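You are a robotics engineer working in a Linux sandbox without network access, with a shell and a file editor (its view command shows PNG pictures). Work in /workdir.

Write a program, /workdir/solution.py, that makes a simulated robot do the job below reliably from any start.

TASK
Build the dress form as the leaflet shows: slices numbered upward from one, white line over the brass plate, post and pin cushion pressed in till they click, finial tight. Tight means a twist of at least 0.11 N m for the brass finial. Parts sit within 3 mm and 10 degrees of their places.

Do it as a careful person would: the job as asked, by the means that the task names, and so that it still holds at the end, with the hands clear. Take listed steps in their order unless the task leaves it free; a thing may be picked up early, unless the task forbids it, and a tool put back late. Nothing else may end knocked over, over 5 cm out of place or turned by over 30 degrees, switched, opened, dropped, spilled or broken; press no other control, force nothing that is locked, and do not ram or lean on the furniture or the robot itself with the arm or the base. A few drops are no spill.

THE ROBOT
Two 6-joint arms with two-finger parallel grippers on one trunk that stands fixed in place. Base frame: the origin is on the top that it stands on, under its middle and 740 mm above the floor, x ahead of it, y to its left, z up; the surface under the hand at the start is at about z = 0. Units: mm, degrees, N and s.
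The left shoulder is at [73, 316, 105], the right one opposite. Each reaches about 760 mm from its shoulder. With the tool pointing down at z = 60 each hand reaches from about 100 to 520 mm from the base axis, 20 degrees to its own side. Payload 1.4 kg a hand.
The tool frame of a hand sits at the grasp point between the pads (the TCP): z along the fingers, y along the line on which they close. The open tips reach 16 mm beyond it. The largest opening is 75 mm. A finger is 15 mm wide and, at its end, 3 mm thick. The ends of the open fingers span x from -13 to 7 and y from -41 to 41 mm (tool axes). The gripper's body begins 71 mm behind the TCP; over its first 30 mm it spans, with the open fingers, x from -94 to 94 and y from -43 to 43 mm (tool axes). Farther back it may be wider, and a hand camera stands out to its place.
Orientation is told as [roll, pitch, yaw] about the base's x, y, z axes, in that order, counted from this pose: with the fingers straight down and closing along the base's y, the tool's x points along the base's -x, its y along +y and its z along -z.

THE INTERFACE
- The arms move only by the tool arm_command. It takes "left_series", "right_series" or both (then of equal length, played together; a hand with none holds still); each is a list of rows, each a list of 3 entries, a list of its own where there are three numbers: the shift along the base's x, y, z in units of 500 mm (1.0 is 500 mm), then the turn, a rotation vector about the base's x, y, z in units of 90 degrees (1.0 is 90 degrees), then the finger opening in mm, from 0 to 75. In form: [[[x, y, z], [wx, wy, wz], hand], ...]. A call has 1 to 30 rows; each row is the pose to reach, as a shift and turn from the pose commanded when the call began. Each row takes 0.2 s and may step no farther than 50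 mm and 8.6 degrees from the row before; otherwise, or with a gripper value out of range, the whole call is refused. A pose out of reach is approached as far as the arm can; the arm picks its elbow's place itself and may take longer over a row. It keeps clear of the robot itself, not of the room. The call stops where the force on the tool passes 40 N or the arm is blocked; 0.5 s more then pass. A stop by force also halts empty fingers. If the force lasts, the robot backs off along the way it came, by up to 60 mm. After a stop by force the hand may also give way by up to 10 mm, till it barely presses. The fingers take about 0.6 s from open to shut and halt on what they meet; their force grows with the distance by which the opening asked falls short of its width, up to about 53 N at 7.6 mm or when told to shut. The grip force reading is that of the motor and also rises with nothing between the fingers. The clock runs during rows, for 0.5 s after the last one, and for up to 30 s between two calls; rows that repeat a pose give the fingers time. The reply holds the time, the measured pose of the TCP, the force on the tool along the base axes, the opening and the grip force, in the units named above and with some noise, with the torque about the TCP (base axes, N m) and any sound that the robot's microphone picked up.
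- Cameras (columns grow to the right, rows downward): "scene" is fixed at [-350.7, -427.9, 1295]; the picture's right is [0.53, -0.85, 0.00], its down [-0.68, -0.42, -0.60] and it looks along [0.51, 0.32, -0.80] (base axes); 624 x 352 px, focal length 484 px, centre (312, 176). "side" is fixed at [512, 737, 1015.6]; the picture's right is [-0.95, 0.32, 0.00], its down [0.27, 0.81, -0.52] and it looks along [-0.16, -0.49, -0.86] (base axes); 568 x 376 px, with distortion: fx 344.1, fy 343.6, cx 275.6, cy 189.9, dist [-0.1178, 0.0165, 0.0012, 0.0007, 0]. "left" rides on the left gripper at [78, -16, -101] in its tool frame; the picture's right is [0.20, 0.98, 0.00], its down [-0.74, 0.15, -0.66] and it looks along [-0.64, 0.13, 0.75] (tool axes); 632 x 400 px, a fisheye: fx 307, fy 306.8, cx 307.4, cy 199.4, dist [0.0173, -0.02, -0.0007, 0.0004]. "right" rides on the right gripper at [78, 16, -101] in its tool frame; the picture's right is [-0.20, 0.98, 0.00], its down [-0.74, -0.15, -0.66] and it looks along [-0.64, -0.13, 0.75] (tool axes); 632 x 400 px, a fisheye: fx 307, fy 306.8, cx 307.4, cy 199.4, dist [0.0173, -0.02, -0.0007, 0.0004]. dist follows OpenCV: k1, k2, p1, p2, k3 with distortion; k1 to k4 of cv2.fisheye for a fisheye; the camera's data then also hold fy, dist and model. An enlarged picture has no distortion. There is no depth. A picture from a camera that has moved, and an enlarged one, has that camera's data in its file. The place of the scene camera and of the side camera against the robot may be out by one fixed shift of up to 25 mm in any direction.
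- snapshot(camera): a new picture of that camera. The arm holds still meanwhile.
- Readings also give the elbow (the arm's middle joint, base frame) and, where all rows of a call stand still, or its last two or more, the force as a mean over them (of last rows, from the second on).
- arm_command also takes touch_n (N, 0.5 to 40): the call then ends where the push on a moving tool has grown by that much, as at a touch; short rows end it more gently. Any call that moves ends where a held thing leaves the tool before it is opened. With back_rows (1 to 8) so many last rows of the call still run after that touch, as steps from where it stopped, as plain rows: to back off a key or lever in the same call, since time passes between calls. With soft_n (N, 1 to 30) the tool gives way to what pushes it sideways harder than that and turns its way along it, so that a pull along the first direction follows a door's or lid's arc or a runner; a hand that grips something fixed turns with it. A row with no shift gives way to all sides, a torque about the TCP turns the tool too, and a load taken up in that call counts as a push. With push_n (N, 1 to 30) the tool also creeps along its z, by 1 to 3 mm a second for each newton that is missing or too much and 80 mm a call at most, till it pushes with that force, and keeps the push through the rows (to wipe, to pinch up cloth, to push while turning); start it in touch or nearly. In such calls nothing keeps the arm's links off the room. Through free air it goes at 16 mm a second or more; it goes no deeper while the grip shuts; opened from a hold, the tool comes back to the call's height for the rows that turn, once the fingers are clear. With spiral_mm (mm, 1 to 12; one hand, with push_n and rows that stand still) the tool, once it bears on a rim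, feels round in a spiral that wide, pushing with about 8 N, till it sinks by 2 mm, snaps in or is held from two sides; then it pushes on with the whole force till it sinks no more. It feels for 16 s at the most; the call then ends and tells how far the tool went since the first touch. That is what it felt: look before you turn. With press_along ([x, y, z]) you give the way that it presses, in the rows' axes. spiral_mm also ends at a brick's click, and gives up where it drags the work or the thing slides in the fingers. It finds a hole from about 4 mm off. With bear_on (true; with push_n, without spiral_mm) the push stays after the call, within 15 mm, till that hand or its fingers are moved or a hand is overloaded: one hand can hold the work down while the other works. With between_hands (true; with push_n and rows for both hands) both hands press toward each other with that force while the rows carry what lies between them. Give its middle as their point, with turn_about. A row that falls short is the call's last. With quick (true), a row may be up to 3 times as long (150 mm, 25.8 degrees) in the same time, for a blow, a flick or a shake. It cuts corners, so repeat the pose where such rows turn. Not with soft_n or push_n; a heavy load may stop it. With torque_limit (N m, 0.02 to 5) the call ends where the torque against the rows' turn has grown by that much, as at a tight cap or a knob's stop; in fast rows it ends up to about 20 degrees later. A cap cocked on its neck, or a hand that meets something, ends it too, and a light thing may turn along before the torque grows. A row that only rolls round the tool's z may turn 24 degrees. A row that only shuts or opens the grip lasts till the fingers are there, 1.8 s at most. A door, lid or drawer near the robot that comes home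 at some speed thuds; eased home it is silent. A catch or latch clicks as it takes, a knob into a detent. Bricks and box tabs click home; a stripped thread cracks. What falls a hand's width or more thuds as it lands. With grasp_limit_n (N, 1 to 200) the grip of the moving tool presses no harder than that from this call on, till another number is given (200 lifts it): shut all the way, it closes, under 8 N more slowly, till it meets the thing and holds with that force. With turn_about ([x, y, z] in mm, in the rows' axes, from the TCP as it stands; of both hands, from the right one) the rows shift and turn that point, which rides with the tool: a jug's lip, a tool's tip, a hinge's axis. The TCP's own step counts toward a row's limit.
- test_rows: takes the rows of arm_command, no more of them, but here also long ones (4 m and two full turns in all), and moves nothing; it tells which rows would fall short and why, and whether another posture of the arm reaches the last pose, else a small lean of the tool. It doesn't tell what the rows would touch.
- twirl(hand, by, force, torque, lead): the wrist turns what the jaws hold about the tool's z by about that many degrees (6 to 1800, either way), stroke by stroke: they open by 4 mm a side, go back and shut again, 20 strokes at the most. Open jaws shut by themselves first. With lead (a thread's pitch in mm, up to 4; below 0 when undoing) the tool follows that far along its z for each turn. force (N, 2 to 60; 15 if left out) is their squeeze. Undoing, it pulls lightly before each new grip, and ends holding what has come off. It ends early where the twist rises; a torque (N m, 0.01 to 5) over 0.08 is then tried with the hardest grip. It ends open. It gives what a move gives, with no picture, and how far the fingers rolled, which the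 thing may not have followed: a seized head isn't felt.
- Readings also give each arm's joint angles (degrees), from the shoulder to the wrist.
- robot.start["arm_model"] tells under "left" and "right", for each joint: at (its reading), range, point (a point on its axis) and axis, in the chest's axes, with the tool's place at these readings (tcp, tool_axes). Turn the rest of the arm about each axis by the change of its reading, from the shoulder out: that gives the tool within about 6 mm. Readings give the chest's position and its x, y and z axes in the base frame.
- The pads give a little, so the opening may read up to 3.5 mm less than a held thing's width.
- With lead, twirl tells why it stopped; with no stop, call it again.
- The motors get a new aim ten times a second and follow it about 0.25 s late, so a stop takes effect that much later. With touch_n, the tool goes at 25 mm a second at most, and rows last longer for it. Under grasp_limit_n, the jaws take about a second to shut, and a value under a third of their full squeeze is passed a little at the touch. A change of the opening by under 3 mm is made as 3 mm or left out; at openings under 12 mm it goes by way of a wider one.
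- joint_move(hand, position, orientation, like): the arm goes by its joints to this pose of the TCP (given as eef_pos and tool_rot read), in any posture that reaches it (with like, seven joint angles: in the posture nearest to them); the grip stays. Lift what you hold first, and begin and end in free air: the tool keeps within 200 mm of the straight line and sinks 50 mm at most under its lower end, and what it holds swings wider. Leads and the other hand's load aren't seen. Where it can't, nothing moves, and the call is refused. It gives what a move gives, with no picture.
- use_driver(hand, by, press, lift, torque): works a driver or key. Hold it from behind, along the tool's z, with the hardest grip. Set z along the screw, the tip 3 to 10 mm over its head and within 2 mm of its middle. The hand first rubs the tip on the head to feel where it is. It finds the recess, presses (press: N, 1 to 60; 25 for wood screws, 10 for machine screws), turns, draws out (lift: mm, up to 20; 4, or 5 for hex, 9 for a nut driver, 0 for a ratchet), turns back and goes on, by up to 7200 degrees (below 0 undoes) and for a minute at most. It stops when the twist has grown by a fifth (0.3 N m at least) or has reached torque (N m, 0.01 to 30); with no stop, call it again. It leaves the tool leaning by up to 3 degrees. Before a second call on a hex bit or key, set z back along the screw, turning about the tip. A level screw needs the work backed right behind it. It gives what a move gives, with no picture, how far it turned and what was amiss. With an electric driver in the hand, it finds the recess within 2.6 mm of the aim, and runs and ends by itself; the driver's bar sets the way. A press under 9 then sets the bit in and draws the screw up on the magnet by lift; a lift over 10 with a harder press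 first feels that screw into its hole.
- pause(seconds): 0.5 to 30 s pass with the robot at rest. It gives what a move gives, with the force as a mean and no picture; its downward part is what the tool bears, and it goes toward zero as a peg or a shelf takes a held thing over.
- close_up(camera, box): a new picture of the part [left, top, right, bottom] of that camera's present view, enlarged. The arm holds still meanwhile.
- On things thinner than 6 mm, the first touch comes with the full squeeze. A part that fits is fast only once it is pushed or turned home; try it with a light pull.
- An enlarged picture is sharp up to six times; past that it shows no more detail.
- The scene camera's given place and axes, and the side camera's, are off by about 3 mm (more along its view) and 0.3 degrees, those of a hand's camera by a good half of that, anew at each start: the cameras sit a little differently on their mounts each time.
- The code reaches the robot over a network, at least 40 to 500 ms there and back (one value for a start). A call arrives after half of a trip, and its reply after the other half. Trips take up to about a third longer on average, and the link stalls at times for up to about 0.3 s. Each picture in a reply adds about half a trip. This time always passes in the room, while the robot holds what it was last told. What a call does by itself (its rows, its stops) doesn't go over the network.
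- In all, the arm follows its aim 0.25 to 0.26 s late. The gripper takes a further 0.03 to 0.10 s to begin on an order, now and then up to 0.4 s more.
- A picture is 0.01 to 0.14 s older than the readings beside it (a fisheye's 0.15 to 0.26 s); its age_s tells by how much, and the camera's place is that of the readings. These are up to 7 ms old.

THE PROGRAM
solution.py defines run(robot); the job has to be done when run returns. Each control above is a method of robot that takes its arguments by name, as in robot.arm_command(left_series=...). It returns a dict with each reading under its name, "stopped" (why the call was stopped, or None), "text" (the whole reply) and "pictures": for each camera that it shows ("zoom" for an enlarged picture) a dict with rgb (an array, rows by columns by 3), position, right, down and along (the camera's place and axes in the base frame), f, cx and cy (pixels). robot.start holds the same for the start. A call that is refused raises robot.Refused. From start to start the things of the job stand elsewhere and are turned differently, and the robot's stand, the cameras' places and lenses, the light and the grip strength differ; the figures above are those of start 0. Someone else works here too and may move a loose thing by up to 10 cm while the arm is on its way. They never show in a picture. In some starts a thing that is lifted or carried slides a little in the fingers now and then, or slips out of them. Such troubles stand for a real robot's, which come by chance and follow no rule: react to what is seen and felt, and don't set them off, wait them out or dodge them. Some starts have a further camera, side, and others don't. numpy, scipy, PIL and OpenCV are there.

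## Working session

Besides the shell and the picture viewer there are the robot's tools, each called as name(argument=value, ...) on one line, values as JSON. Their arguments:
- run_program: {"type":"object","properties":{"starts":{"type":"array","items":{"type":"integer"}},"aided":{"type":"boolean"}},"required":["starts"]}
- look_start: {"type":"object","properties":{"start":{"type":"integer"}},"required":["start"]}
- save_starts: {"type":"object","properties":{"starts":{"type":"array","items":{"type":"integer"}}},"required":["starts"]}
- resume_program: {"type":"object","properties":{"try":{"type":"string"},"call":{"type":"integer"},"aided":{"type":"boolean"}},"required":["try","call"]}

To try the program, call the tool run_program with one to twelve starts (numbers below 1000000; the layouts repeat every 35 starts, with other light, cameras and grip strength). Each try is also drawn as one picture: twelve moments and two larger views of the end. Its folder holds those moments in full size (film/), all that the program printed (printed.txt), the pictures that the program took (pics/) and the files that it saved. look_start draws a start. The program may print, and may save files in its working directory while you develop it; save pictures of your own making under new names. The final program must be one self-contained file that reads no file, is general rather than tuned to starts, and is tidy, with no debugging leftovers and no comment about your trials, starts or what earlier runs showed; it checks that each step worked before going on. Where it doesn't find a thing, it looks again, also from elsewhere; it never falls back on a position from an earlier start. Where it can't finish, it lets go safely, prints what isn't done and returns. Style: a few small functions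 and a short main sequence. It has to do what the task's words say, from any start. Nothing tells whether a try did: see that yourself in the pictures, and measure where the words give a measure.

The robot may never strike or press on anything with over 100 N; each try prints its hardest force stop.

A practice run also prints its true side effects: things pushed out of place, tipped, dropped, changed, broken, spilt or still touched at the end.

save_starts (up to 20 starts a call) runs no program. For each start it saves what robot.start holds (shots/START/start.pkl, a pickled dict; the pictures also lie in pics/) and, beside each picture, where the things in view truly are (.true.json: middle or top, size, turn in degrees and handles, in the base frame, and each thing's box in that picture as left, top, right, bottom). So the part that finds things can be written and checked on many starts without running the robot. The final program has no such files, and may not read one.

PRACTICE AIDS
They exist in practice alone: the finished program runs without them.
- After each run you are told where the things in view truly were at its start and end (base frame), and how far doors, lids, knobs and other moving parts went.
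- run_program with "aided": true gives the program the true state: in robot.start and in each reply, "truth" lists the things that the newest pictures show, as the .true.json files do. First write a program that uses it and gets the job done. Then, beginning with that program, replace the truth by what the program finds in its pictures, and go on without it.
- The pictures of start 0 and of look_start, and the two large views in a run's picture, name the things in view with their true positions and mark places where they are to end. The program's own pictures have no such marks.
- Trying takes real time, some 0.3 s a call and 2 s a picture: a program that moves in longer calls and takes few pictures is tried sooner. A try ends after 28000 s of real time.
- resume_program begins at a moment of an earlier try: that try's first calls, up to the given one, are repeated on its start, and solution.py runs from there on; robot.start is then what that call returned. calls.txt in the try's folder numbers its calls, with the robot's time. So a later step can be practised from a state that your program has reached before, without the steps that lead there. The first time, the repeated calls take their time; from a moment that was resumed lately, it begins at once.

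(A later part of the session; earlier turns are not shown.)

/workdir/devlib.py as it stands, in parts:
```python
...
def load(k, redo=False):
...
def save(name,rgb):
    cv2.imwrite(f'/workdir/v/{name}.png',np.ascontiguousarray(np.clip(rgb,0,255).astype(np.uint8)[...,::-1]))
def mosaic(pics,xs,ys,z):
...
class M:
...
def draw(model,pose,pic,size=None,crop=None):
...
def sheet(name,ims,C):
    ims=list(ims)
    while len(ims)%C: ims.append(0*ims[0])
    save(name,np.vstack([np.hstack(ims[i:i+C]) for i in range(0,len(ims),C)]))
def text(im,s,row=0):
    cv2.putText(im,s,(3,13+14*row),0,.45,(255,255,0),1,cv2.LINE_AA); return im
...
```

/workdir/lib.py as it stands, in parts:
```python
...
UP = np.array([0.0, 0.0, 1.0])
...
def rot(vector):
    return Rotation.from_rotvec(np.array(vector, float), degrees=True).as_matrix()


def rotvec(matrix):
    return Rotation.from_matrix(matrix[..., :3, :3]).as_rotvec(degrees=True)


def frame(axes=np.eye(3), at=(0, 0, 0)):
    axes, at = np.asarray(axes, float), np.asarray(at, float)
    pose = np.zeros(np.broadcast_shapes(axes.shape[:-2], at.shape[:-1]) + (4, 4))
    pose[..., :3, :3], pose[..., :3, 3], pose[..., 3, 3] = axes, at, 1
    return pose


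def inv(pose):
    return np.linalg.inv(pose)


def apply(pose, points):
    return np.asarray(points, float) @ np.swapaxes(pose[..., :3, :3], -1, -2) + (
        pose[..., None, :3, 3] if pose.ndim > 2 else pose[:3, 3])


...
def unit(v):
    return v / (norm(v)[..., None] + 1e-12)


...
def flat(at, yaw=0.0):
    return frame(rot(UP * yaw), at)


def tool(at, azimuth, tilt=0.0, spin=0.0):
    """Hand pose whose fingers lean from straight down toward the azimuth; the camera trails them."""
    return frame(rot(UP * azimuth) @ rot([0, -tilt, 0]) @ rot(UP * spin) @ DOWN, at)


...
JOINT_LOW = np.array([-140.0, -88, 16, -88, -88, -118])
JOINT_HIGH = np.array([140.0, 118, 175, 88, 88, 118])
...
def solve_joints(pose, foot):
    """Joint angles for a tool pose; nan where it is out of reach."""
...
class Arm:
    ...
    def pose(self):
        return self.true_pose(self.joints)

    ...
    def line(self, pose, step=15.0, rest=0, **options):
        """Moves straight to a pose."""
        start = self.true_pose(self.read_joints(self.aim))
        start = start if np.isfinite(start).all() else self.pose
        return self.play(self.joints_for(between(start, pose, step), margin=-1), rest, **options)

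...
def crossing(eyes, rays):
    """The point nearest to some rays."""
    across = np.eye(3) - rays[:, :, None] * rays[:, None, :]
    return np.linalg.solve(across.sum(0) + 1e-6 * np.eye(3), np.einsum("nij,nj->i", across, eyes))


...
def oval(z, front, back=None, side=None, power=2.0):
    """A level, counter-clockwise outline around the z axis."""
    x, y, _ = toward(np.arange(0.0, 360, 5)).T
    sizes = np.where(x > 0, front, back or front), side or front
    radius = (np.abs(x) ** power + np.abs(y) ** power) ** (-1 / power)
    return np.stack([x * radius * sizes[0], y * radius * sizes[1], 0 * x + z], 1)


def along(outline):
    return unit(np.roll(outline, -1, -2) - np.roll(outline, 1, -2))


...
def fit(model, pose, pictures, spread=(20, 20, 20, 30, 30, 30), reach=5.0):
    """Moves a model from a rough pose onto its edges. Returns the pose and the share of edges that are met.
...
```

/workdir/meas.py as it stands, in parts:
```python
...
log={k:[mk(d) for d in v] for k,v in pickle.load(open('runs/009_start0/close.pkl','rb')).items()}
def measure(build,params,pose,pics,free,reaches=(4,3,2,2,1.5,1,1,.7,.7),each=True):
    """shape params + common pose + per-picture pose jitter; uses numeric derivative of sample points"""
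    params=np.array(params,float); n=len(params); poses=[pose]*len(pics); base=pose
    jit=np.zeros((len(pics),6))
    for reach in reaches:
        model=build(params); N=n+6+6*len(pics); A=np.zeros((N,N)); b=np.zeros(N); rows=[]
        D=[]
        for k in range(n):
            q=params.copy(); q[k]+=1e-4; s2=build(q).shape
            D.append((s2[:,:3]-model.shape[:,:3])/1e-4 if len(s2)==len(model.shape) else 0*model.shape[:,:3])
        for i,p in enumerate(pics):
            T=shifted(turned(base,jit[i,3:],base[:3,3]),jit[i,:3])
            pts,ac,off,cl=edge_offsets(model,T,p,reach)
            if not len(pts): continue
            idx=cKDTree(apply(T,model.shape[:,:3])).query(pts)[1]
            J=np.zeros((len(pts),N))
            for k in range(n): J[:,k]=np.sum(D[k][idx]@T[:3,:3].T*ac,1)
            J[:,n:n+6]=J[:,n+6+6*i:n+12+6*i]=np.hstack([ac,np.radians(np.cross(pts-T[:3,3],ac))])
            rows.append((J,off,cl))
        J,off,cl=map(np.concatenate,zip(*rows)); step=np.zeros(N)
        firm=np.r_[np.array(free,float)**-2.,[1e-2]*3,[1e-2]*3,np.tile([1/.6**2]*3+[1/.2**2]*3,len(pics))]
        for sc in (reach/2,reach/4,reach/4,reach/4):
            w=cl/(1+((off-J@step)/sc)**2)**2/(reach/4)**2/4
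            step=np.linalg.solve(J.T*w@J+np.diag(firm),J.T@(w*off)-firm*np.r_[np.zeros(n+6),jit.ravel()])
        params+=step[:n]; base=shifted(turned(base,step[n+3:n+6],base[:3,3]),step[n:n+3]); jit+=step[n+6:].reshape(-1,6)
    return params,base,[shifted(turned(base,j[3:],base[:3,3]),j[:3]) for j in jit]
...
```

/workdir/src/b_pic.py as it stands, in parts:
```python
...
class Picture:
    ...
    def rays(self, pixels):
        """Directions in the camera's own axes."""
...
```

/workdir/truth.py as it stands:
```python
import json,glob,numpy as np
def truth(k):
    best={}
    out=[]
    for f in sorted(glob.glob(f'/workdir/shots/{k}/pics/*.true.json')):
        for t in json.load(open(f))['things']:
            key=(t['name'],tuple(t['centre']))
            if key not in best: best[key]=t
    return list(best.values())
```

View /workdir/v/m0.png

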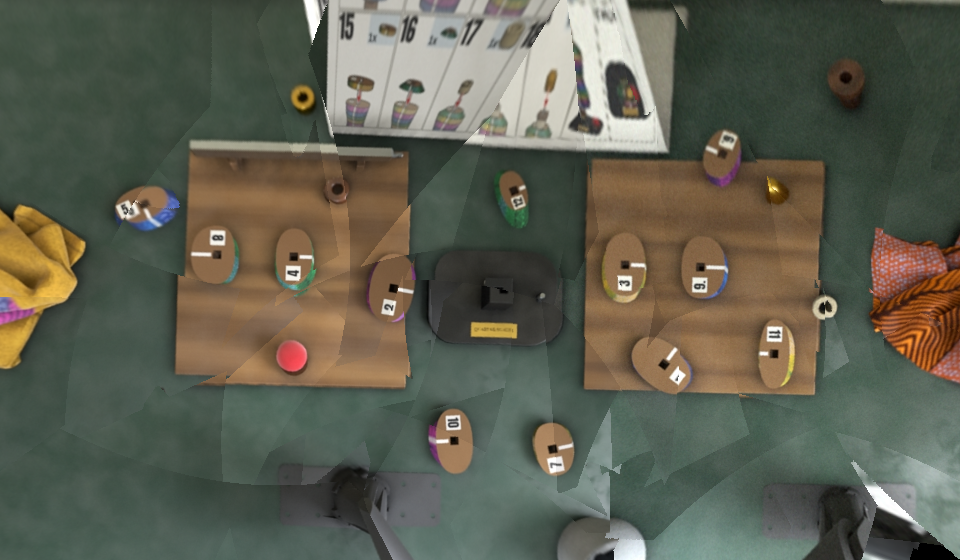

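View /workdir/start0/pics/000_scene.png

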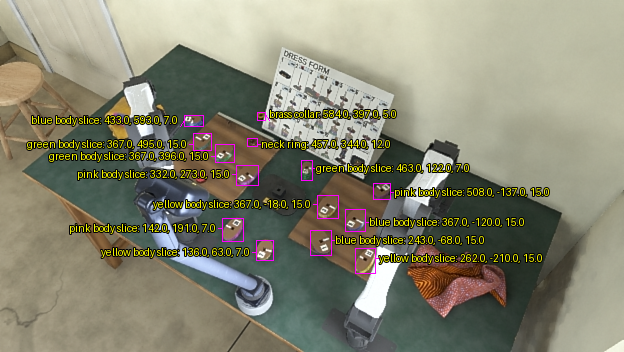

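```bash
cd /workdir && export OMP_NUM_THREADS=1 OPENBLAS_NUM_THREADS=1 && python3 - <<'E'
from meas import *
print({k:len(v) for k,v in log.items()})
ims=[]
for k in ['ring','collar','cushion','neck','finial','stem']:
    for p in log[k][:4]: ims.append(text(cv2.resize(p.rgb,(316,316),interpolation=cv2.INTER_AREA),k))
    for _ in range(4-len(log[k])): ims.append(0*ims[0])
sheet('a',ims[:12],4); sheet('b',ims[12:],4)
ims=[]
for k in ['base','socket','post','foot','tip']:
    for p in log.get(k,[])[:8]: ims.append(text(cv2.resize(p.rgb,(316,316),interpolation=cv2.INTER_AREA),k))
sheet('c',ims,5)
E
```

```text
{'s3': 4, 's9': 4, 's1': 4, 's11': 4, 'neck': 4, 's6': 3, 'finial': 4, 'stem': 1, 'socket': 7, 's5': 3, 's8': 4, 's4': 4, 's4_wide': 4, 'ring': 3, 'collar': 1, 'cushion': 4, 's2': 4, 's10': 4, 'tip': 1, 'post': 2, 'foot': 3, 'base': 4, 'base_wide': 4, 's12': 3, 's7': 3}
```

View /workdir/v/a.png

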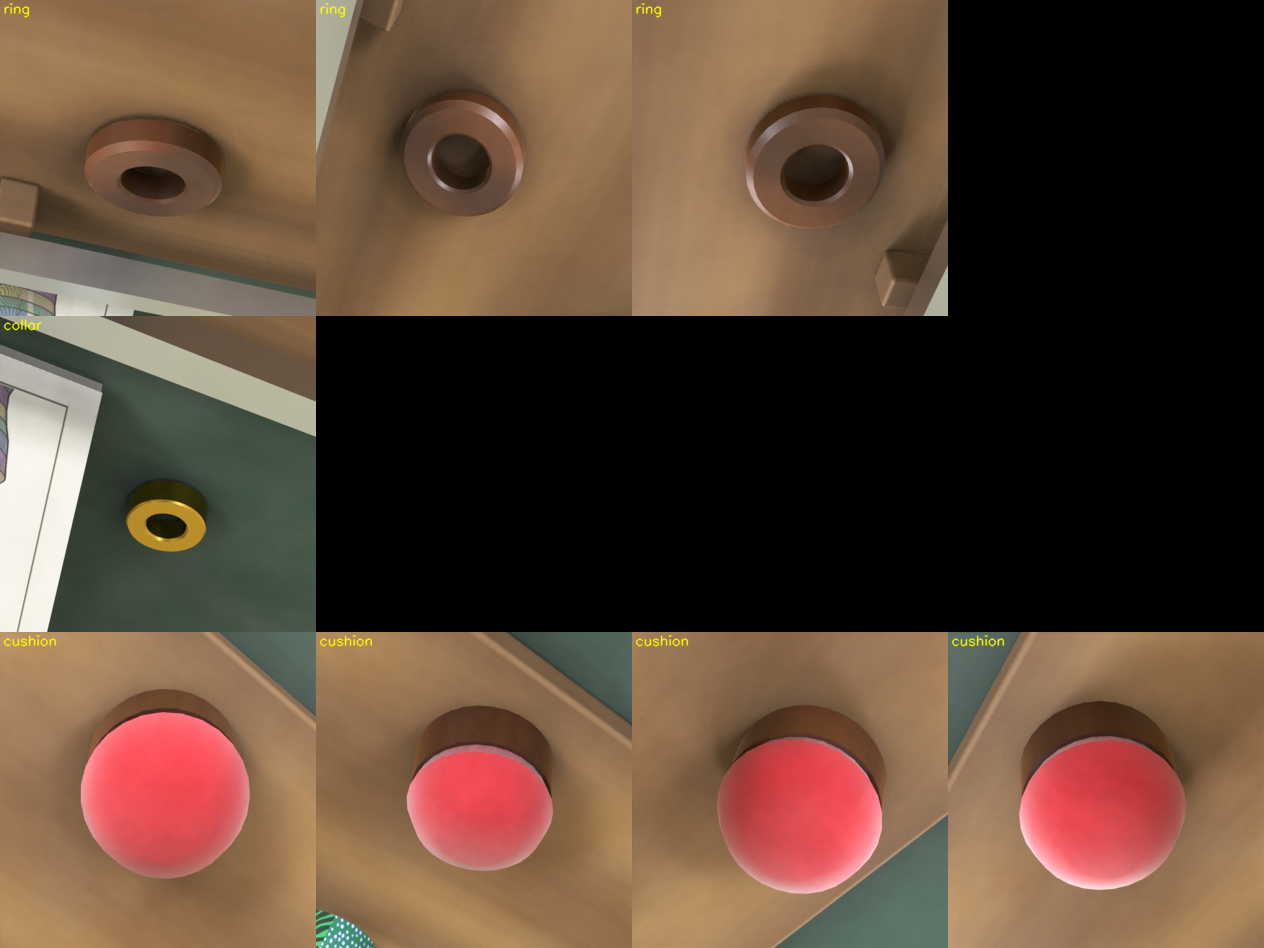

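View /workdir/v/b.png

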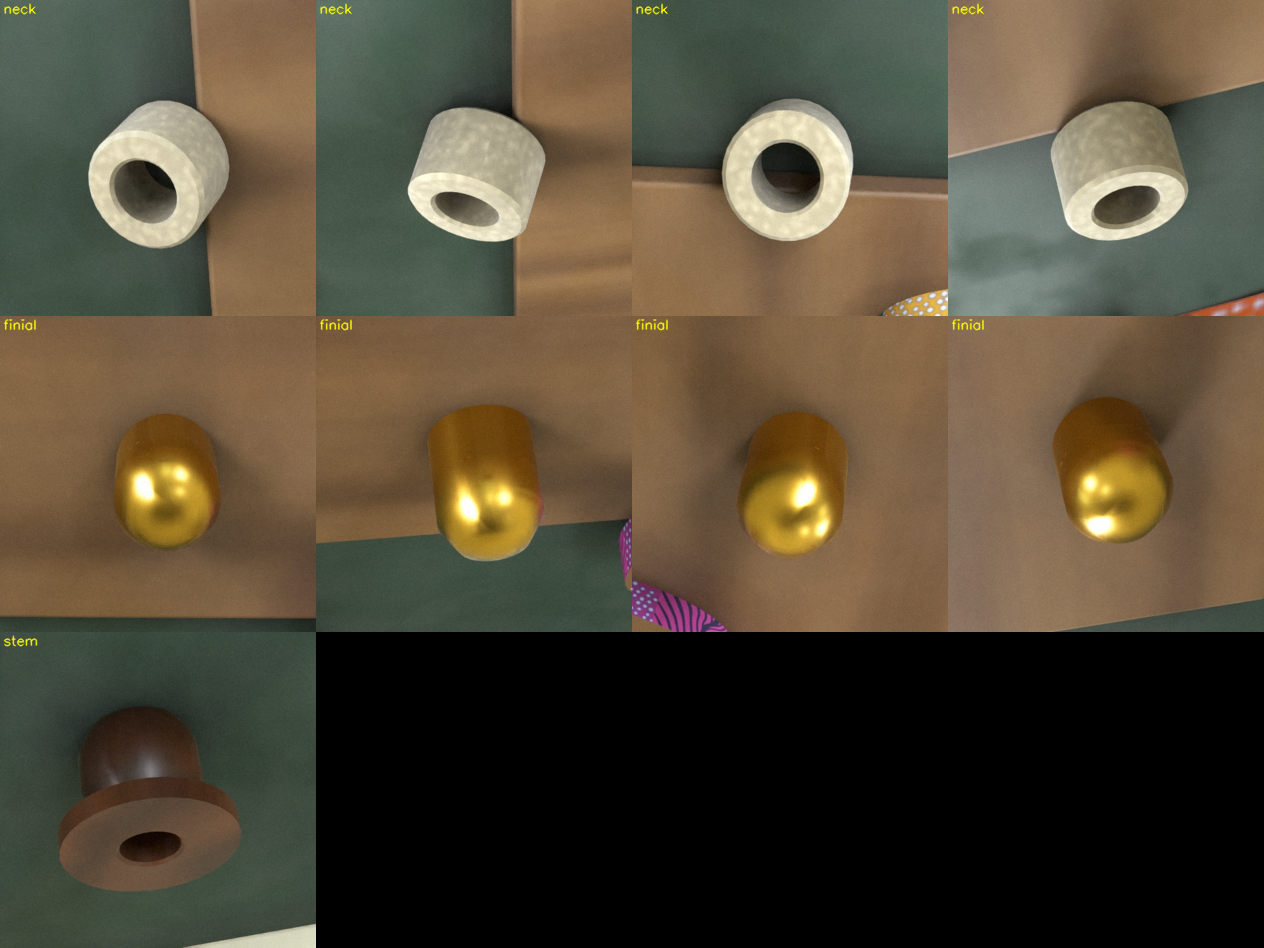

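View /workdir/v/c.png

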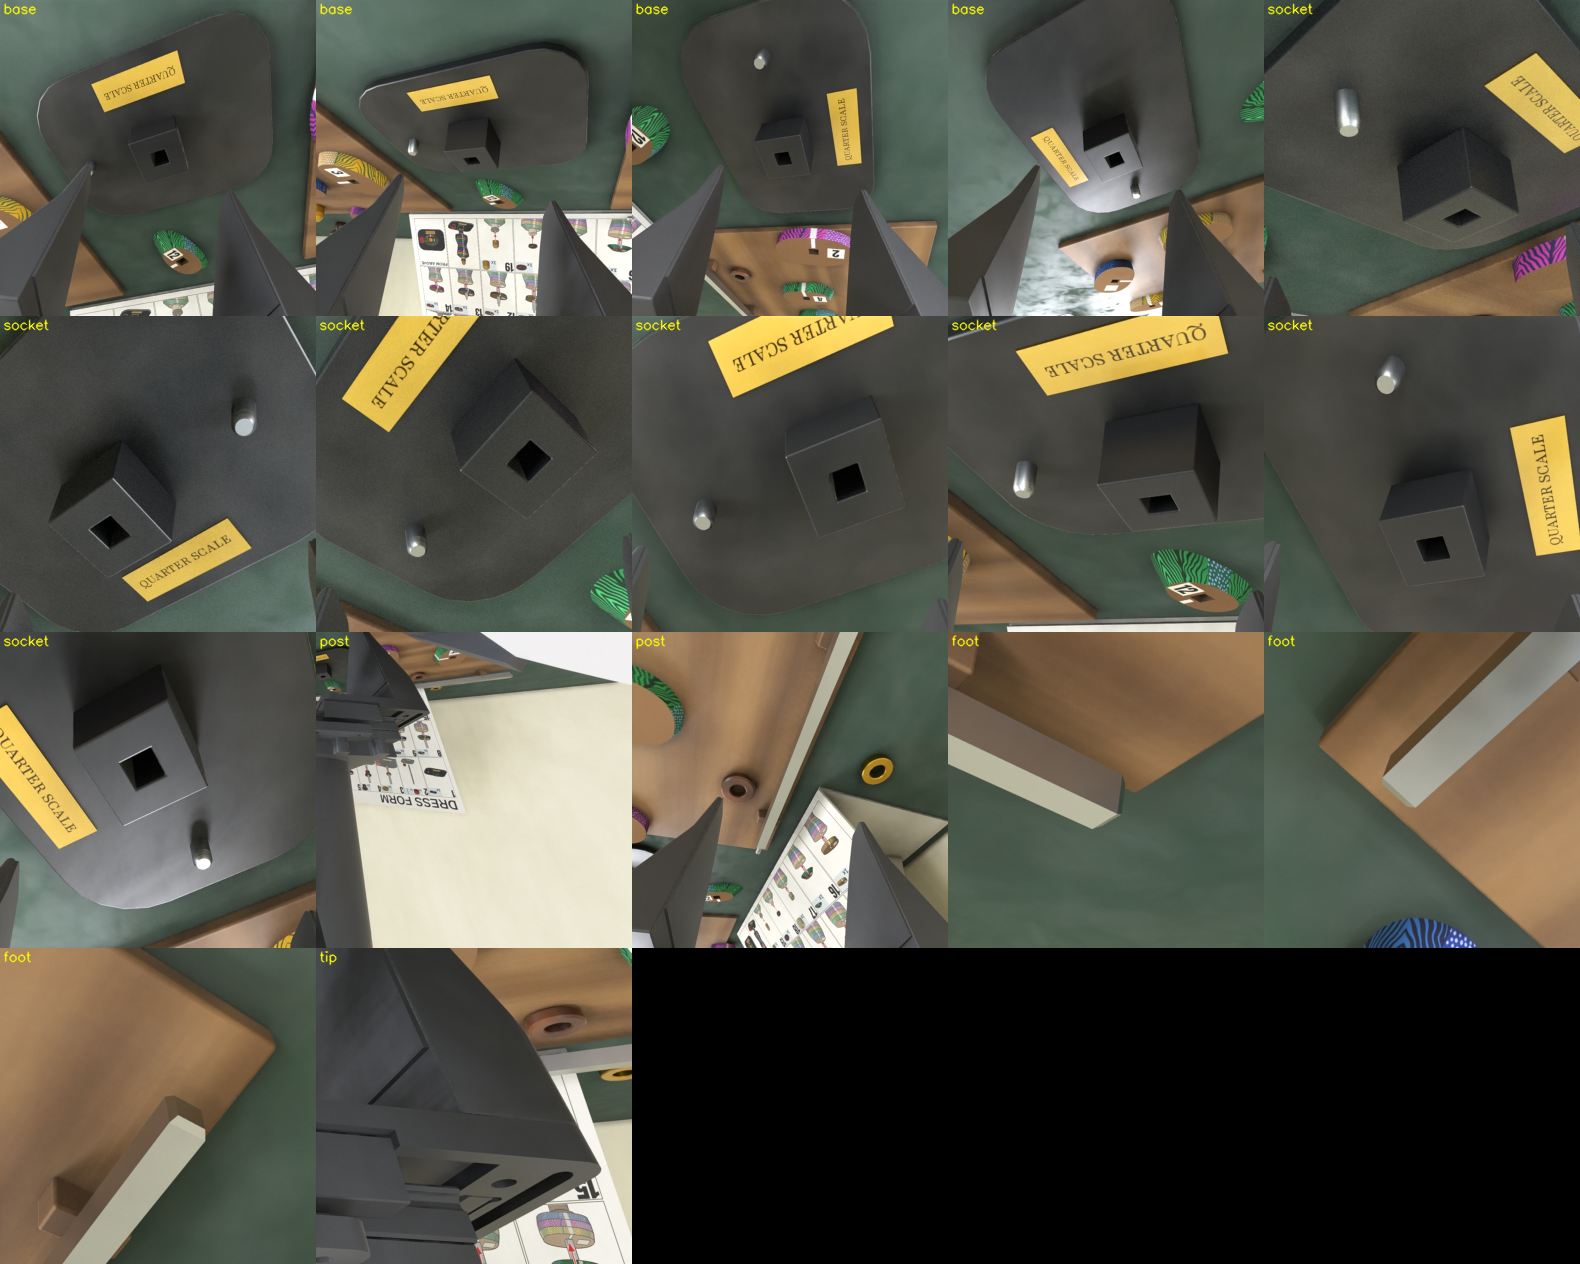

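```bash
cd /workdir && export OMP_NUM_THREADS=1 OPENBLAS_NUM_THREADS=1 && cat > meas3.py <<'E'
from meas import *
import lib
def loft2(outlines,counts):
    rings = np.array(outlines)
    walls = unit(np.cross(along(rings[:-1] + rings[1:]), rings[1:] - rings[:-1]))
    faces = [-UP, *walls, UP]
    rows = [rim2(ring, below, above) for ring, below, above in zip(rings, faces, faces[1:]) if np.mean(np.sum(below * above, -1)) < 0.8]
    for low, high, wall,count in zip(rings, rings[1:], walls,counts):
        rows += [np.hstack([low + (high - low) * (i + 0.5) / count, 0 * wall, wall, wall, 0 * wall[:, :1]]) for i in range(count)]
    return np.concatenate(rows)
def rim2(outline, normal, other, bright=0):
    columns = np.broadcast_arrays(outline, along(outline), normal, other)
    return np.hstack([*columns, np.full((len(outline), 1), bright)])
def lathe(prof,counts,hole=None,discs=()):
    s=loft2([oval(z,r) for r,z in prof],counts)
    if hole: s=np.concatenate([s,rim2(oval(prof[-1][1]-hole[1],hole[0]),UP,UP,-1)])
    return M(s,discs)
arms,spics,points=load(0)
if __name__=='__main__':
    ims=[]
    def go(name,build,params,free,pose,extra=[]):
        pics=log[name]+extra
        T,s=fit(build(params),pose,pics,(9,9,3,10,10,.1),8)
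        T,s=fit(build(params),T,pics,(9,9,3,10,10,.1),4)
        p,T,Ts=measure(build,params,T,pics,free,(3,2,2,1.5,1,1,.7,.7))
        print(name,round(s,2),p,T[:3,3],rotvec(T))
        for i in range(4): ims.append(draw(build(p),Ts[i],pics[i],316,30) if i<len(pics) else np.zeros((316,316,3)))
    go('ring',lambda p:lathe([(p[0],0),(p[0],p[1]-p[2]),(p[0]-p[2],p[1])],[4,1],(p[3],.8)),[16,8,1.5,7.3],[2,2,1,2],flat((463,330,8)))
    go('neck',lambda p:lathe([(p[0],0),(p[1],p[2]-p[3]),(p[1]-p[3],p[2])],[8,1],(p[4],.8)),[14,13,18,1,7.3],[2,2,2,1,2],frame(rot([25,0,0]),(316,-275,6)))
    go('cushion',lambda p:lathe([(p[0],0),(p[0],p[1]),*[(p[2]*np.cos(a),p[1]+.01+p[3]*np.sin(a)) for a in np.radians([0,20,40,55,70])]],[6,1,1,1,1,1]),[18,14,17.5,10],[2,2,2,3],flat((255,386,8)))
    go('finial',lambda p:lathe([(p[0],0),*[(p[0]*np.cos(a),p[1]+p[2]*np.sin(a)) for a in np.radians([0,15,30,45,60,75])]],[8,1,1,1,1,1]),[10,18,10],[2,3,3],flat((462,-220,8)))
    sheet('a',ims,4)
E
python3 meas3.py; python3 - <<'E'
from truth import *
for t in truth(0):
    if 'slice' not in t['name']: print(t)
seen=set()
for k in range(20):
    for t in truth(k):
        if 'slice' not in t['name'] and t['name'] not in seen:
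            seen.add(t['name']); print(k,t)
E
```

```text
ring 0.49 [15.99  7.31  1.54  7.46] [467.85 329.91   5.57] [-0.18  0.83  0.01]
neck 0.43 [13.98 13.98 17.06  1.04  7.42] [ 317.01 -276.02    7.64] [22.7   0.09  1.33]
cushion 0.41 [18.09 17.95 17.95  6.27] [254.61 386.25   7.97] [ 4.83 -9.86 -0.04]
finial 0.4 [11.35 17.13 13.16] [ 461.37 -218.74    6.68] [0.33 4.96 0.06]
{'name': 'brass collar', 'centre': [584.0, 397.0, 5.0], 'size': [30.0, 29.0, 9.0], 'yaw': -152.0, 'tilt': 0, 'foot_top_z': [0.0, 9.0]}
{'name': 'turned stem', 'centre': [600.0, -292.0, 15.0], 'size': [44.0, 42.0, 30.0], 'yaw': 14.0, 'tilt': 0, 'foot_top_z': [0.0, 30.0]}
{'name': 'linen neck', 'centre': [324.0, -270.0, 14.0], 'size': [28.0, 27.0, 18.0], 'yaw': 30.0, 'tilt': 23, 'foot_top_z': [-2.0, 29.0]}
{'name': 'neck ring', 'centre': [457.0, 344.0, 12.0], 'size': [32.0, 30.0, 8.0], 'yaw': -170.0, 'tilt': 0, 'foot_top_z': [8.0, 16.0], 'box': [95, 243, 109, 258]}
0 {'name': 'brass collar', 'centre': [584.0, 397.0, 5.0], 'size': [30.0, 29.0, 9.0], 'yaw': -152.0, 'tilt': 0, 'foot_top_z': [0.0, 9.0]}
0 {'name': 'turned stem', 'centre': [600.0, -292.0, 15.0], 'size': [44.0, 42.0, 30.0], 'yaw': 14.0, 'tilt': 0, 'foot_top_z': [0.0, 30.0]}
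0 {'name': 'linen neck', 'centre': [324.0, -270.0, 14.0], 'size': [28.0, 27.0, 18.0], 'yaw': 30.0, 'tilt': 23, 'foot_top_z': [-2.0, 29.0]}
0 {'name': 'neck ring', 'centre': [457.0, 344.0, 12.0], 'size': [32.0, 30.0, 8.0], 'yaw': -170.0, 'tilt': 0, 'foot_top_z': [8.0, 16.0], 'box': [95, 243, 109, 258]}
17 {'name': 'square post', 'centre': [495.0, 694.0, 25.0], 'size': [10.0, 10.0, 258.0], 'yaw': 161.0, 'tilt': 90, 'foot_top_z': [20.0, 30.0], 'box': [514, 221, 610, 261]}
```

View /workdir/v/a.png

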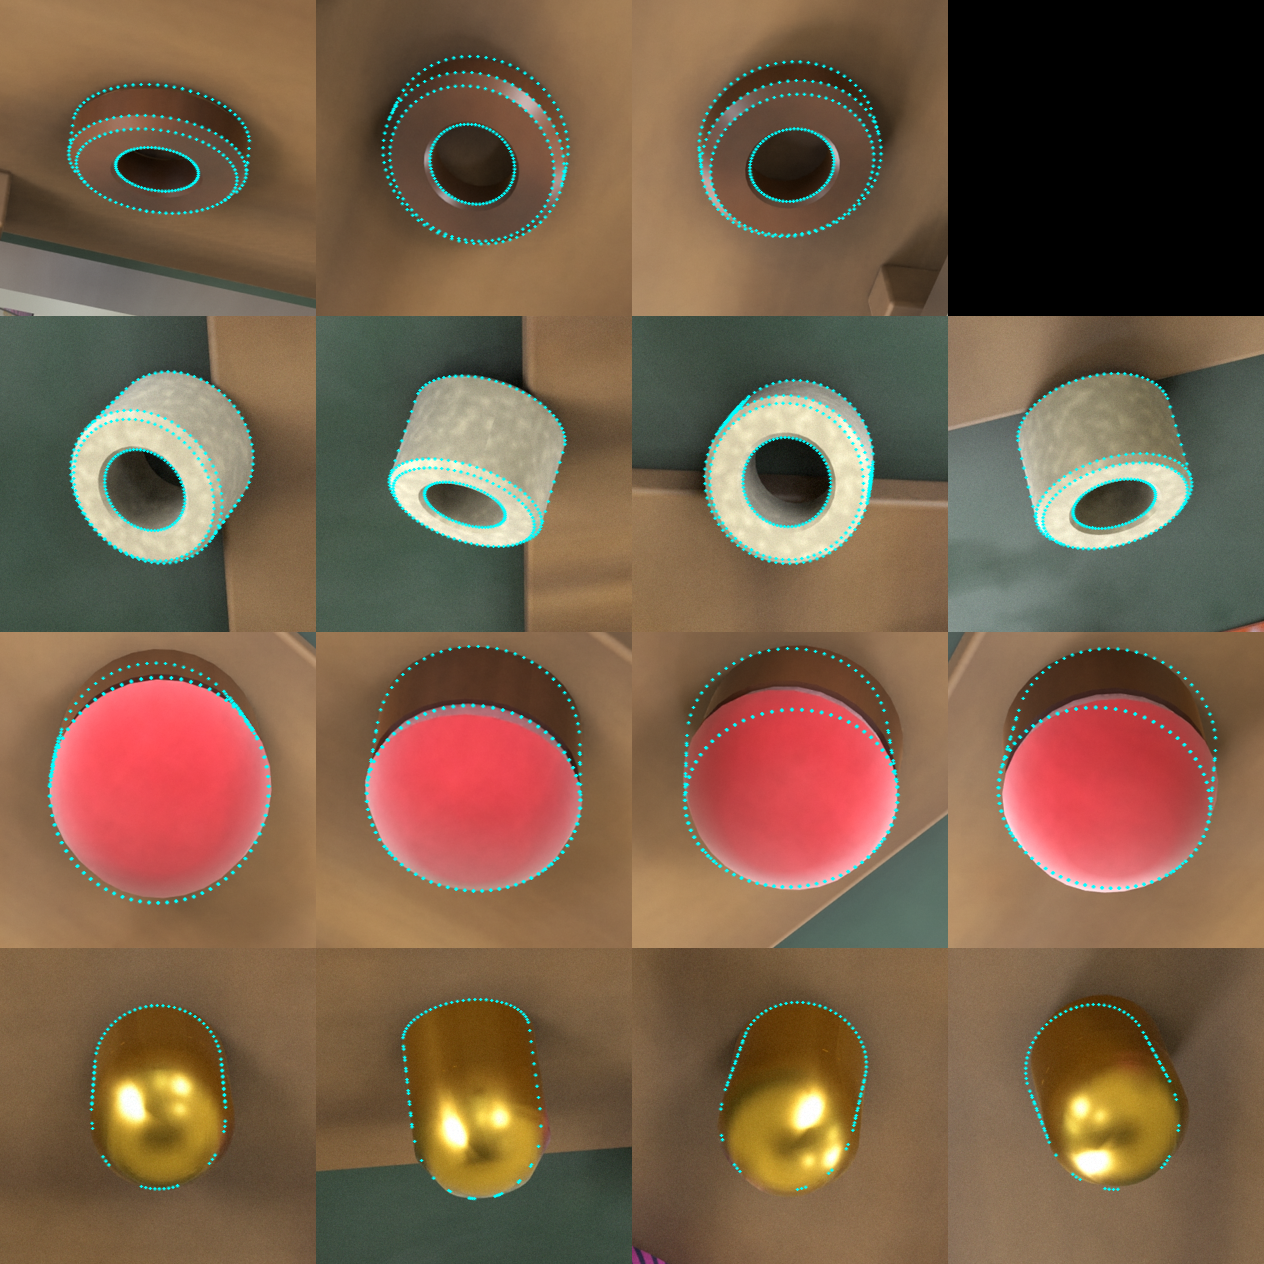

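```bash
cd /workdir && export OMP_NUM_THREADS=1 OPENBLAS_NUM_THREADS=1 && sed -i 's/def measure(build,params,pose,pics,free,reaches=(4,3,2,2,1.5,1,1,.7,.7),each=True):/def measure(build,params,pose,pics,free,reaches=(4,3,2,2,1.5,1,1,.7,.7),tiltfirm=1e-2):/; s/\[1e-2\]\*3,\[1e-2\]\*3,np.tile/[1e-2]*3,[tiltfirm,tiltfirm,1e-2],np.tile/' meas.py && cat > meas4.py <<'E'
from meas3 import *
ims=[]
def go(name,build,params,free,pose,crop=30):
    pics=log[name]
    T,s=fit(build(params),pose,pics,(9,9,3,.1,.1,.1),6)
    p,T,Ts=measure(build,params,T,pics,free,(4,3,3,2,2,1.5,1,1,.7,.7),1e4)
    print(name,round(s,2),p,T[:3,3],rotvec(T))
    for i in range(4): ims.append(draw(build(p),Ts[i],pics[i],316,crop) if i<len(pics) else np.zeros((316,316,3)))
A=np.radians(np.arange(0,86,5))
go('cushion',lambda p:lathe([(p[0],0),(p[0],p[1]),*[(p[2]*np.cos(a),p[1]+.01+p[3]*np.sin(a)) for a in A]],[6,1]+[1]*len(A)),[18,16,17.5,10],[2,2,2,3],flat((255,386,8)))
B=np.radians(np.arange(-15,86,5))
go('finial',lambda p:lathe([(p[0],0),(p[0],p[1]-p[2]*.4),*[(p[3]*np.cos(a),p[1]+p[2]*np.sin(a)) for a in B]],[8]+[1]*len(B)),[11,20,12,12],[2,3,3,2],flat((462,-220,8)),25)
go('stem',lambda p:lathe([(p[0],0),(p[1],p[2]),(p[1],p[3]),(p[4],p[3]+.01),(p[4],30)],[4,8,1,3],(7.5,.8),[(25,22)]),[11,14,8,25,22],[3,2,3,2,1],flat((595,-306,0)),35)
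sheet('a',ims,4)
E
python3 meas4.py
```

```text
cushion 0.34 [18.04 14.11 18.28 15.59] [252.53 385.11   7.34] [ 0.   -0.   -0.06]
finial 0.43 [11.87 17.16 12.5  12.16] [ 462.63 -218.2     6.72] [ 0.   -0.    0.01]
stem 0.67 [13.67 15.16  3.86 25.   22.21] [ 596.57 -310.08   -4.45] [-0.01  0.02  0.08]
```

View /workdir/v/a.png

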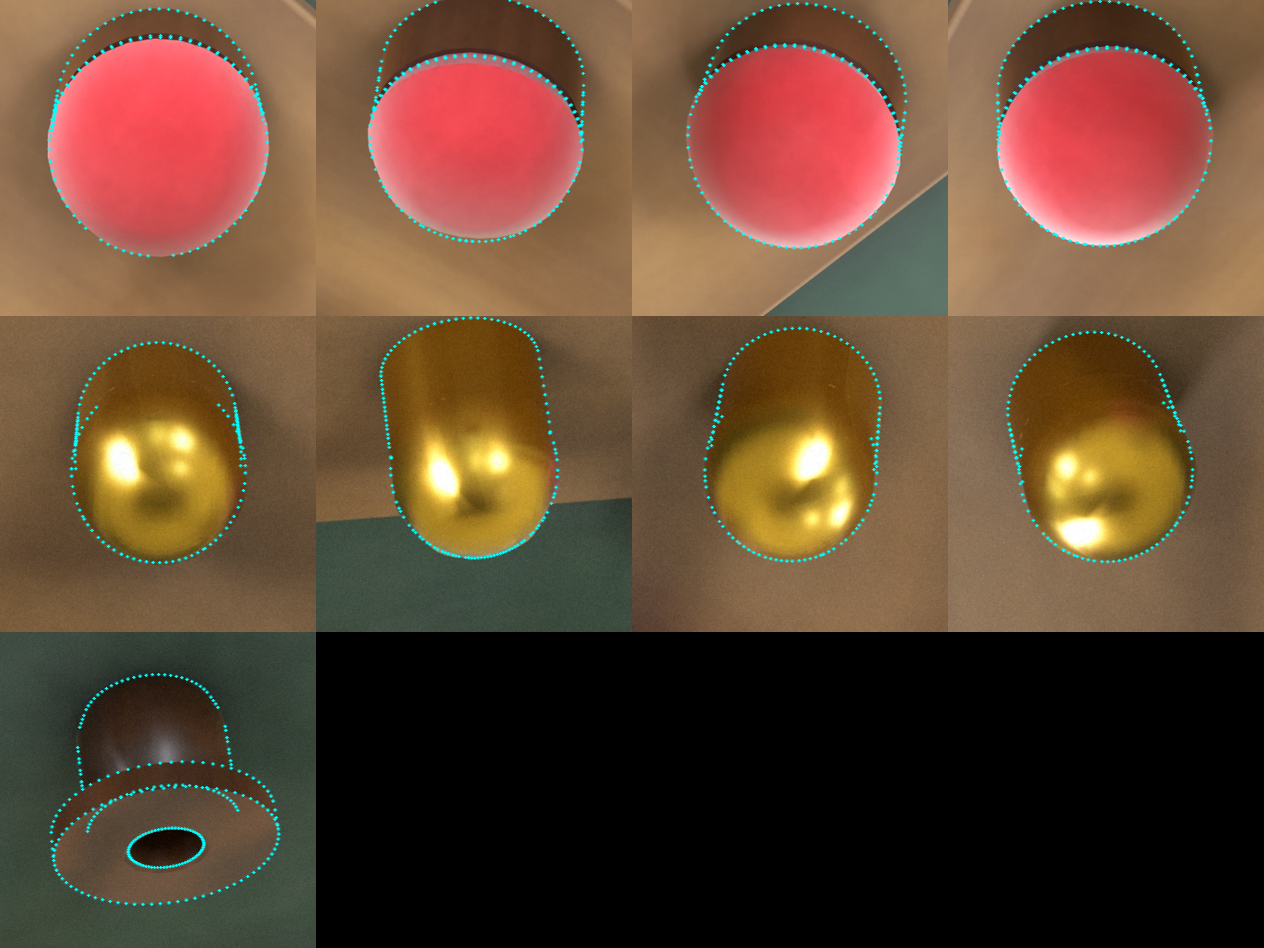

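```bash
cd /workdir && export OMP_NUM_THREADS=1 OPENBLAS_NUM_THREADS=1 && cat > meas5.py <<'E'
from meas3 import *
def edge2(corners, normal=UP, other=None, bright=0, count=14):
    corners, rows = np.array(corners, float), []
    for a, b in zip(corners, corners[1:]):
        rows += [[*(a + (b - a) * (i + 0.5) / count), *unit(b - a), *normal, *(normal if other is None else other), bright] for i in range(count)]
    return np.array(rows)
def patch2(xs, ys, z, bright, count=14):
    return edge2([(xs[i], ys[j], z) for i, j in ((0, 0), (1, 0), (1, 1), (0, 1), (0, 0))], bright=bright, count=count)
# origin: socket axis at plate top
def base(p):
    h,H,hole,px0,px1,py,pinx,piny,pinr,pinh=p
    rows=[patch2((-h,h),(-h,h),H,0),patch2((-hole,hole),(-hole,hole),H,-1),patch2((px0,px1),(-py,py),0.3,1,24)]
    for a in (0,90,180,270):
        R=rot(UP*a); n=R@[1,0,0]; m=R@[0,1,0]
        rows.append(edge2(np.array([(h,h,0),(h,h,H)])@R.T,n,m))
        rows.append(edge2(np.array([(h,-h,0),(h,h,0)])@R.T,n,n))
    pin=loft2([oval(z,r)[::3] for r,z in [(pinr,0),(pinr,pinh-1),(pinr-1,pinh)]],[8,1]); pin[:,:2]+=pinx,piny
    return M(np.concatenate(rows+[pin]))
if __name__=='__main__':
    pics=log['socket']
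    p=[15,25,5.1,-52,-34,28,0,-55,3,14]
    T,s=fit(M(patch2((-52,-34),(-28,28),.3,1,24)),flat((330,130,8)),pics+log['base'],(9,9,5,1,1,5),8); print(T[:3,3],rotvec(T),s)
    # triangulate hole centre + pin top by hand-picked pixels
    def tri(ks,pxs):
        return crossing(np.array([pics[k].eye for k in ks]),np.array([pics[k].pose[:3,:3]@pics[k].rays(np.array(x)*2.) for k,x in zip(ks,pxs)]))
    hole=tri([2,3,4,5],[(213,145),(215,165),(211,188),(169,232)]); pin=tri([2,3,4,5],[(102,231),(71,206),(75,174),(122,68)])
    print(hole,pin,apply(inv(T),hole),apply(inv(T),pin))
    o=apply(inv(T),hole); T=T@frame(at=(o[0],o[1],0)); o2=apply(inv(T),pin)
    p=[15,o[2],5.1,-52-o[0],-34-o[0],28,o2[0],o2[1],3,o2[2]]
    p,T,Ts=measure(base,p,T,pics,[2]*10,(3,3,2,2,1.5,1,1,.7,.7))
    print(p,T[:3,3],rotvec(T)); pickle.dump((p,T),open('data/base.pkl','wb'))
    sheet('a',[draw(base(p),t,q,400) for t,q in zip(Ts,pics)],4)
E
python3 meas5.py
```

```text
[332.98 129.98   9.09] [-0.14 -0.02 -1.31] 0.47695770716572083
[332.22 130.12  31.31] [330.54  74.41  18.6 ] [-0.75  0.07 22.22] [ -1.17 -55.63   9.37]
[ 15.9   23.     5.1  -50.72 -32.59  27.9   -0.06 -55.63   3.92  11.5 ] [331.46 130.58   9.98] [ 0.05  0.93 -1.59]
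```

View /workdir/v/a.png

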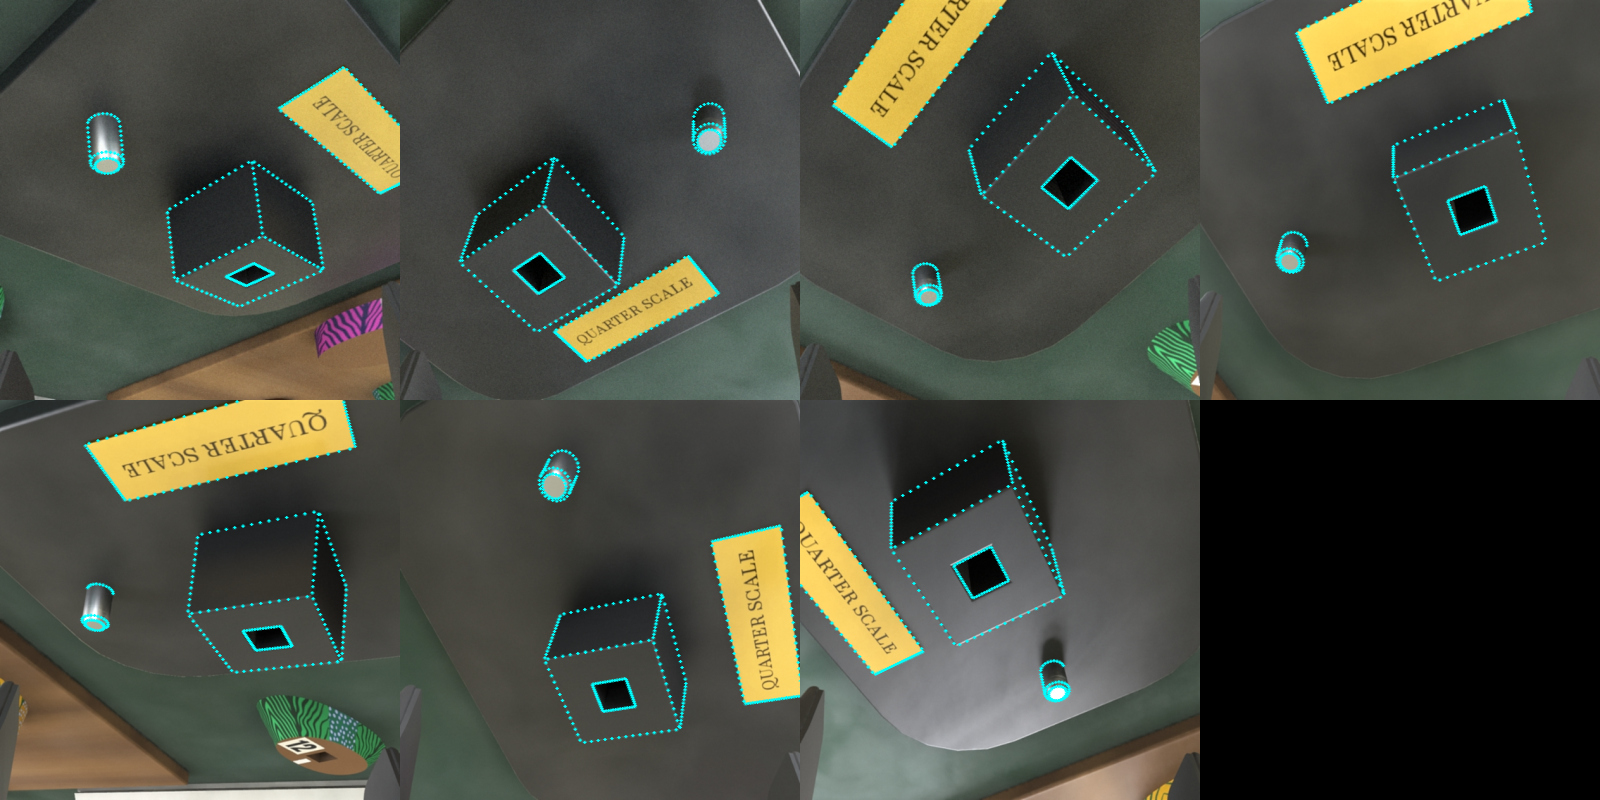

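```bash
cd /workdir && export OMP_NUM_THREADS=1 OPENBLAS_NUM_THREADS=1
python3 - <<'E'
from devlib import *
import pickle
for k in range(20):
    s=pickle.load(open(f'shots/{k}/start.pkl','rb'))
    print(k,s['arm_model']['left']['point'][0],s['arm_model']['right']['point'][0],end=' | ') if k<3 else None
print()
print(s['arm_model']['left']['range'])
for foot,y in ((300,140),(300,240),(300,340),(300,440),(-300,-160),(-300,140),(300,-160)):
  for x in (325,375):
    row=[]
    for tilt in (25,30,35,40,45,50,60):
        az=np.arange(-130,131,1.)
        ok=np.ones(len(az),bool)
        for z in (288,270,240,200):
            P=np.array([tool((x,y,z),a,tilt) for a in az])
            q=solve_joints(P,np.array([60,foot,0.]))
            ok&=np.all((q>JOINT_LOW+3)&(q<JOINT_HIGH-3),-1)
        row.append(f'{tilt}:'+(f'[{az[ok].min():.0f},{az[ok].max():.0f}]' if ok.any() else '-'))
    print(foot,(x,y),' '.join(row))
E
```

```text
0 [60.0, 300.0, -40.9] [60.0, -300.0, -40.9] | 1 [60.0, 300.0, -40.9] [60.0, -300.0, -40.9] | 2 [60.0, 300.0, -40.9] [60.0, -300.0, -40.9] | 
[[-148.0, 173.0], [-88.0, 118.0], [0.0, 0.0], [2.0, 175.0], [-88.0, 88.0], [2.0, 178.0], [-118.0, 118.0]]
300 (325, 140) 25:- 30:[-51,-12] 35:[-67,5] 40:[-75,13] 45:[-80,18] 50:[-83,21] 60:[-87,25]
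300 (375, 140) 25:- 30:[-39,-15] 35:[-61,7] 40:[-71,17] 45:[-77,23] 50:[-81,27] 60:[-86,32]
300 (325, 240) 25:- 30:[-31,5] 35:[-46,21] 40:[-54,29] 45:[-59,33] 50:[-62,36] 60:[-65,40]
300 (375, 240) 25:- 30:[-30,8] 35:[-47,25] 40:[-55,33] 45:[-60,39] 50:[-64,42] 60:[-68,46]
300 (325, 340) 25:- 30:[-9,26] 35:[-25,42] 40:[-32,49] 45:[-37,54] 50:[-40,57] 60:[-43,60]
300 (375, 340) 25:- 30:[-12,26] 35:[-29,43] 40:[-37,51] 45:[-42,56] 50:[-46,60] 60:[-50,64]
300 (325, 440) 25:- 30:[8,48] 35:[-8,63] 40:[-16,71] 45:[-20,76] 50:[-24,79] 60:[-28,83]
300 (375, 440) 25:- 30:[9,39] 35:[-11,59] 40:[-20,68] 45:[-26,74] 50:[-30,78] 60:[-35,82]
-300 (325, -160) 25:- 30:[8,48] 35:[-8,63] 40:[-16,71] 45:[-20,76] 50:[-24,79] 60:[-28,83]
-300 (375, -160) 25:- 30:[9,39] 35:[-11,59] 40:[-20,68] 45:[-26,74] 50:[-30,78] 60:[-35,82]
-300 (325, 140) 25:- 30:- 35:- 40:- 45:- 50:[34,84] 60:[12,105]
-300 (375, 140) 25:- 30:- 35:- 40:- 45:- 50:- 60:[16,92]
300 (325, -160) 25:- 30:- 35:- 40:- 45:- 50:[-69,-51] 60:[-101,-19]
300 (375, -160) 25:- 30:- 35:- 40:- 45:- 50:- 60:[-87,-24]
```

```bash
cd /workdir && export OMP_NUM_THREADS=1 OPENBLAS_NUM_THREADS=1 && cat > meas6.py <<'E'
from meas5 import *
# boards, leaflet, rests, base plate from the survey mosaic
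xs=np.arange(720,0,-0.5); 
img=mosaic(spics,np.arange(700,150,-.5),np.arange(600,-100,-.5),8)
for x in range(200,700,50):
    cv2.line(img,(0,int((700-x)*2)),(12,int((700-x)*2)),(255,255,0),1); cv2.putText(img,str(x),(14,int((700-x)*2)+4),0,.4,(255,255,0))
for y in range(-50,600,50):
    cv2.line(img,(int((600-y)*2),0),(int((600-y)*2),12),(255,255,0),1); cv2.putText(img,str(y),(int((600-y)*2)-10,24),0,.4,(255,255,0))
save('a',img)
P=points[(points[:,0]>500)&(abs(points[:,1]-130)<200)&(points[:,2]>15)&(points[:,0]<700)]
A=np.polyfit(P[:,2],P[:,0],1); print(len(P),A,np.degrees(np.arctan(A[0])),P[:,2].max())
Q=points[(abs(points[:,0]-np.polyval(A,points[:,2]))<5)&(points[:,2]>15)]; print(np.percentile(Q[:,1],[0,1,99,100]),np.percentile(Q[:,2],[0,99,100]))
E
python3 meas6.py
```

```text
639 [  0.61 534.3 ] 31.183512773381814 252.41175915016925
[-38.69  11.99 244.21 268.68] [ 15.52 244.76 252.41]
```

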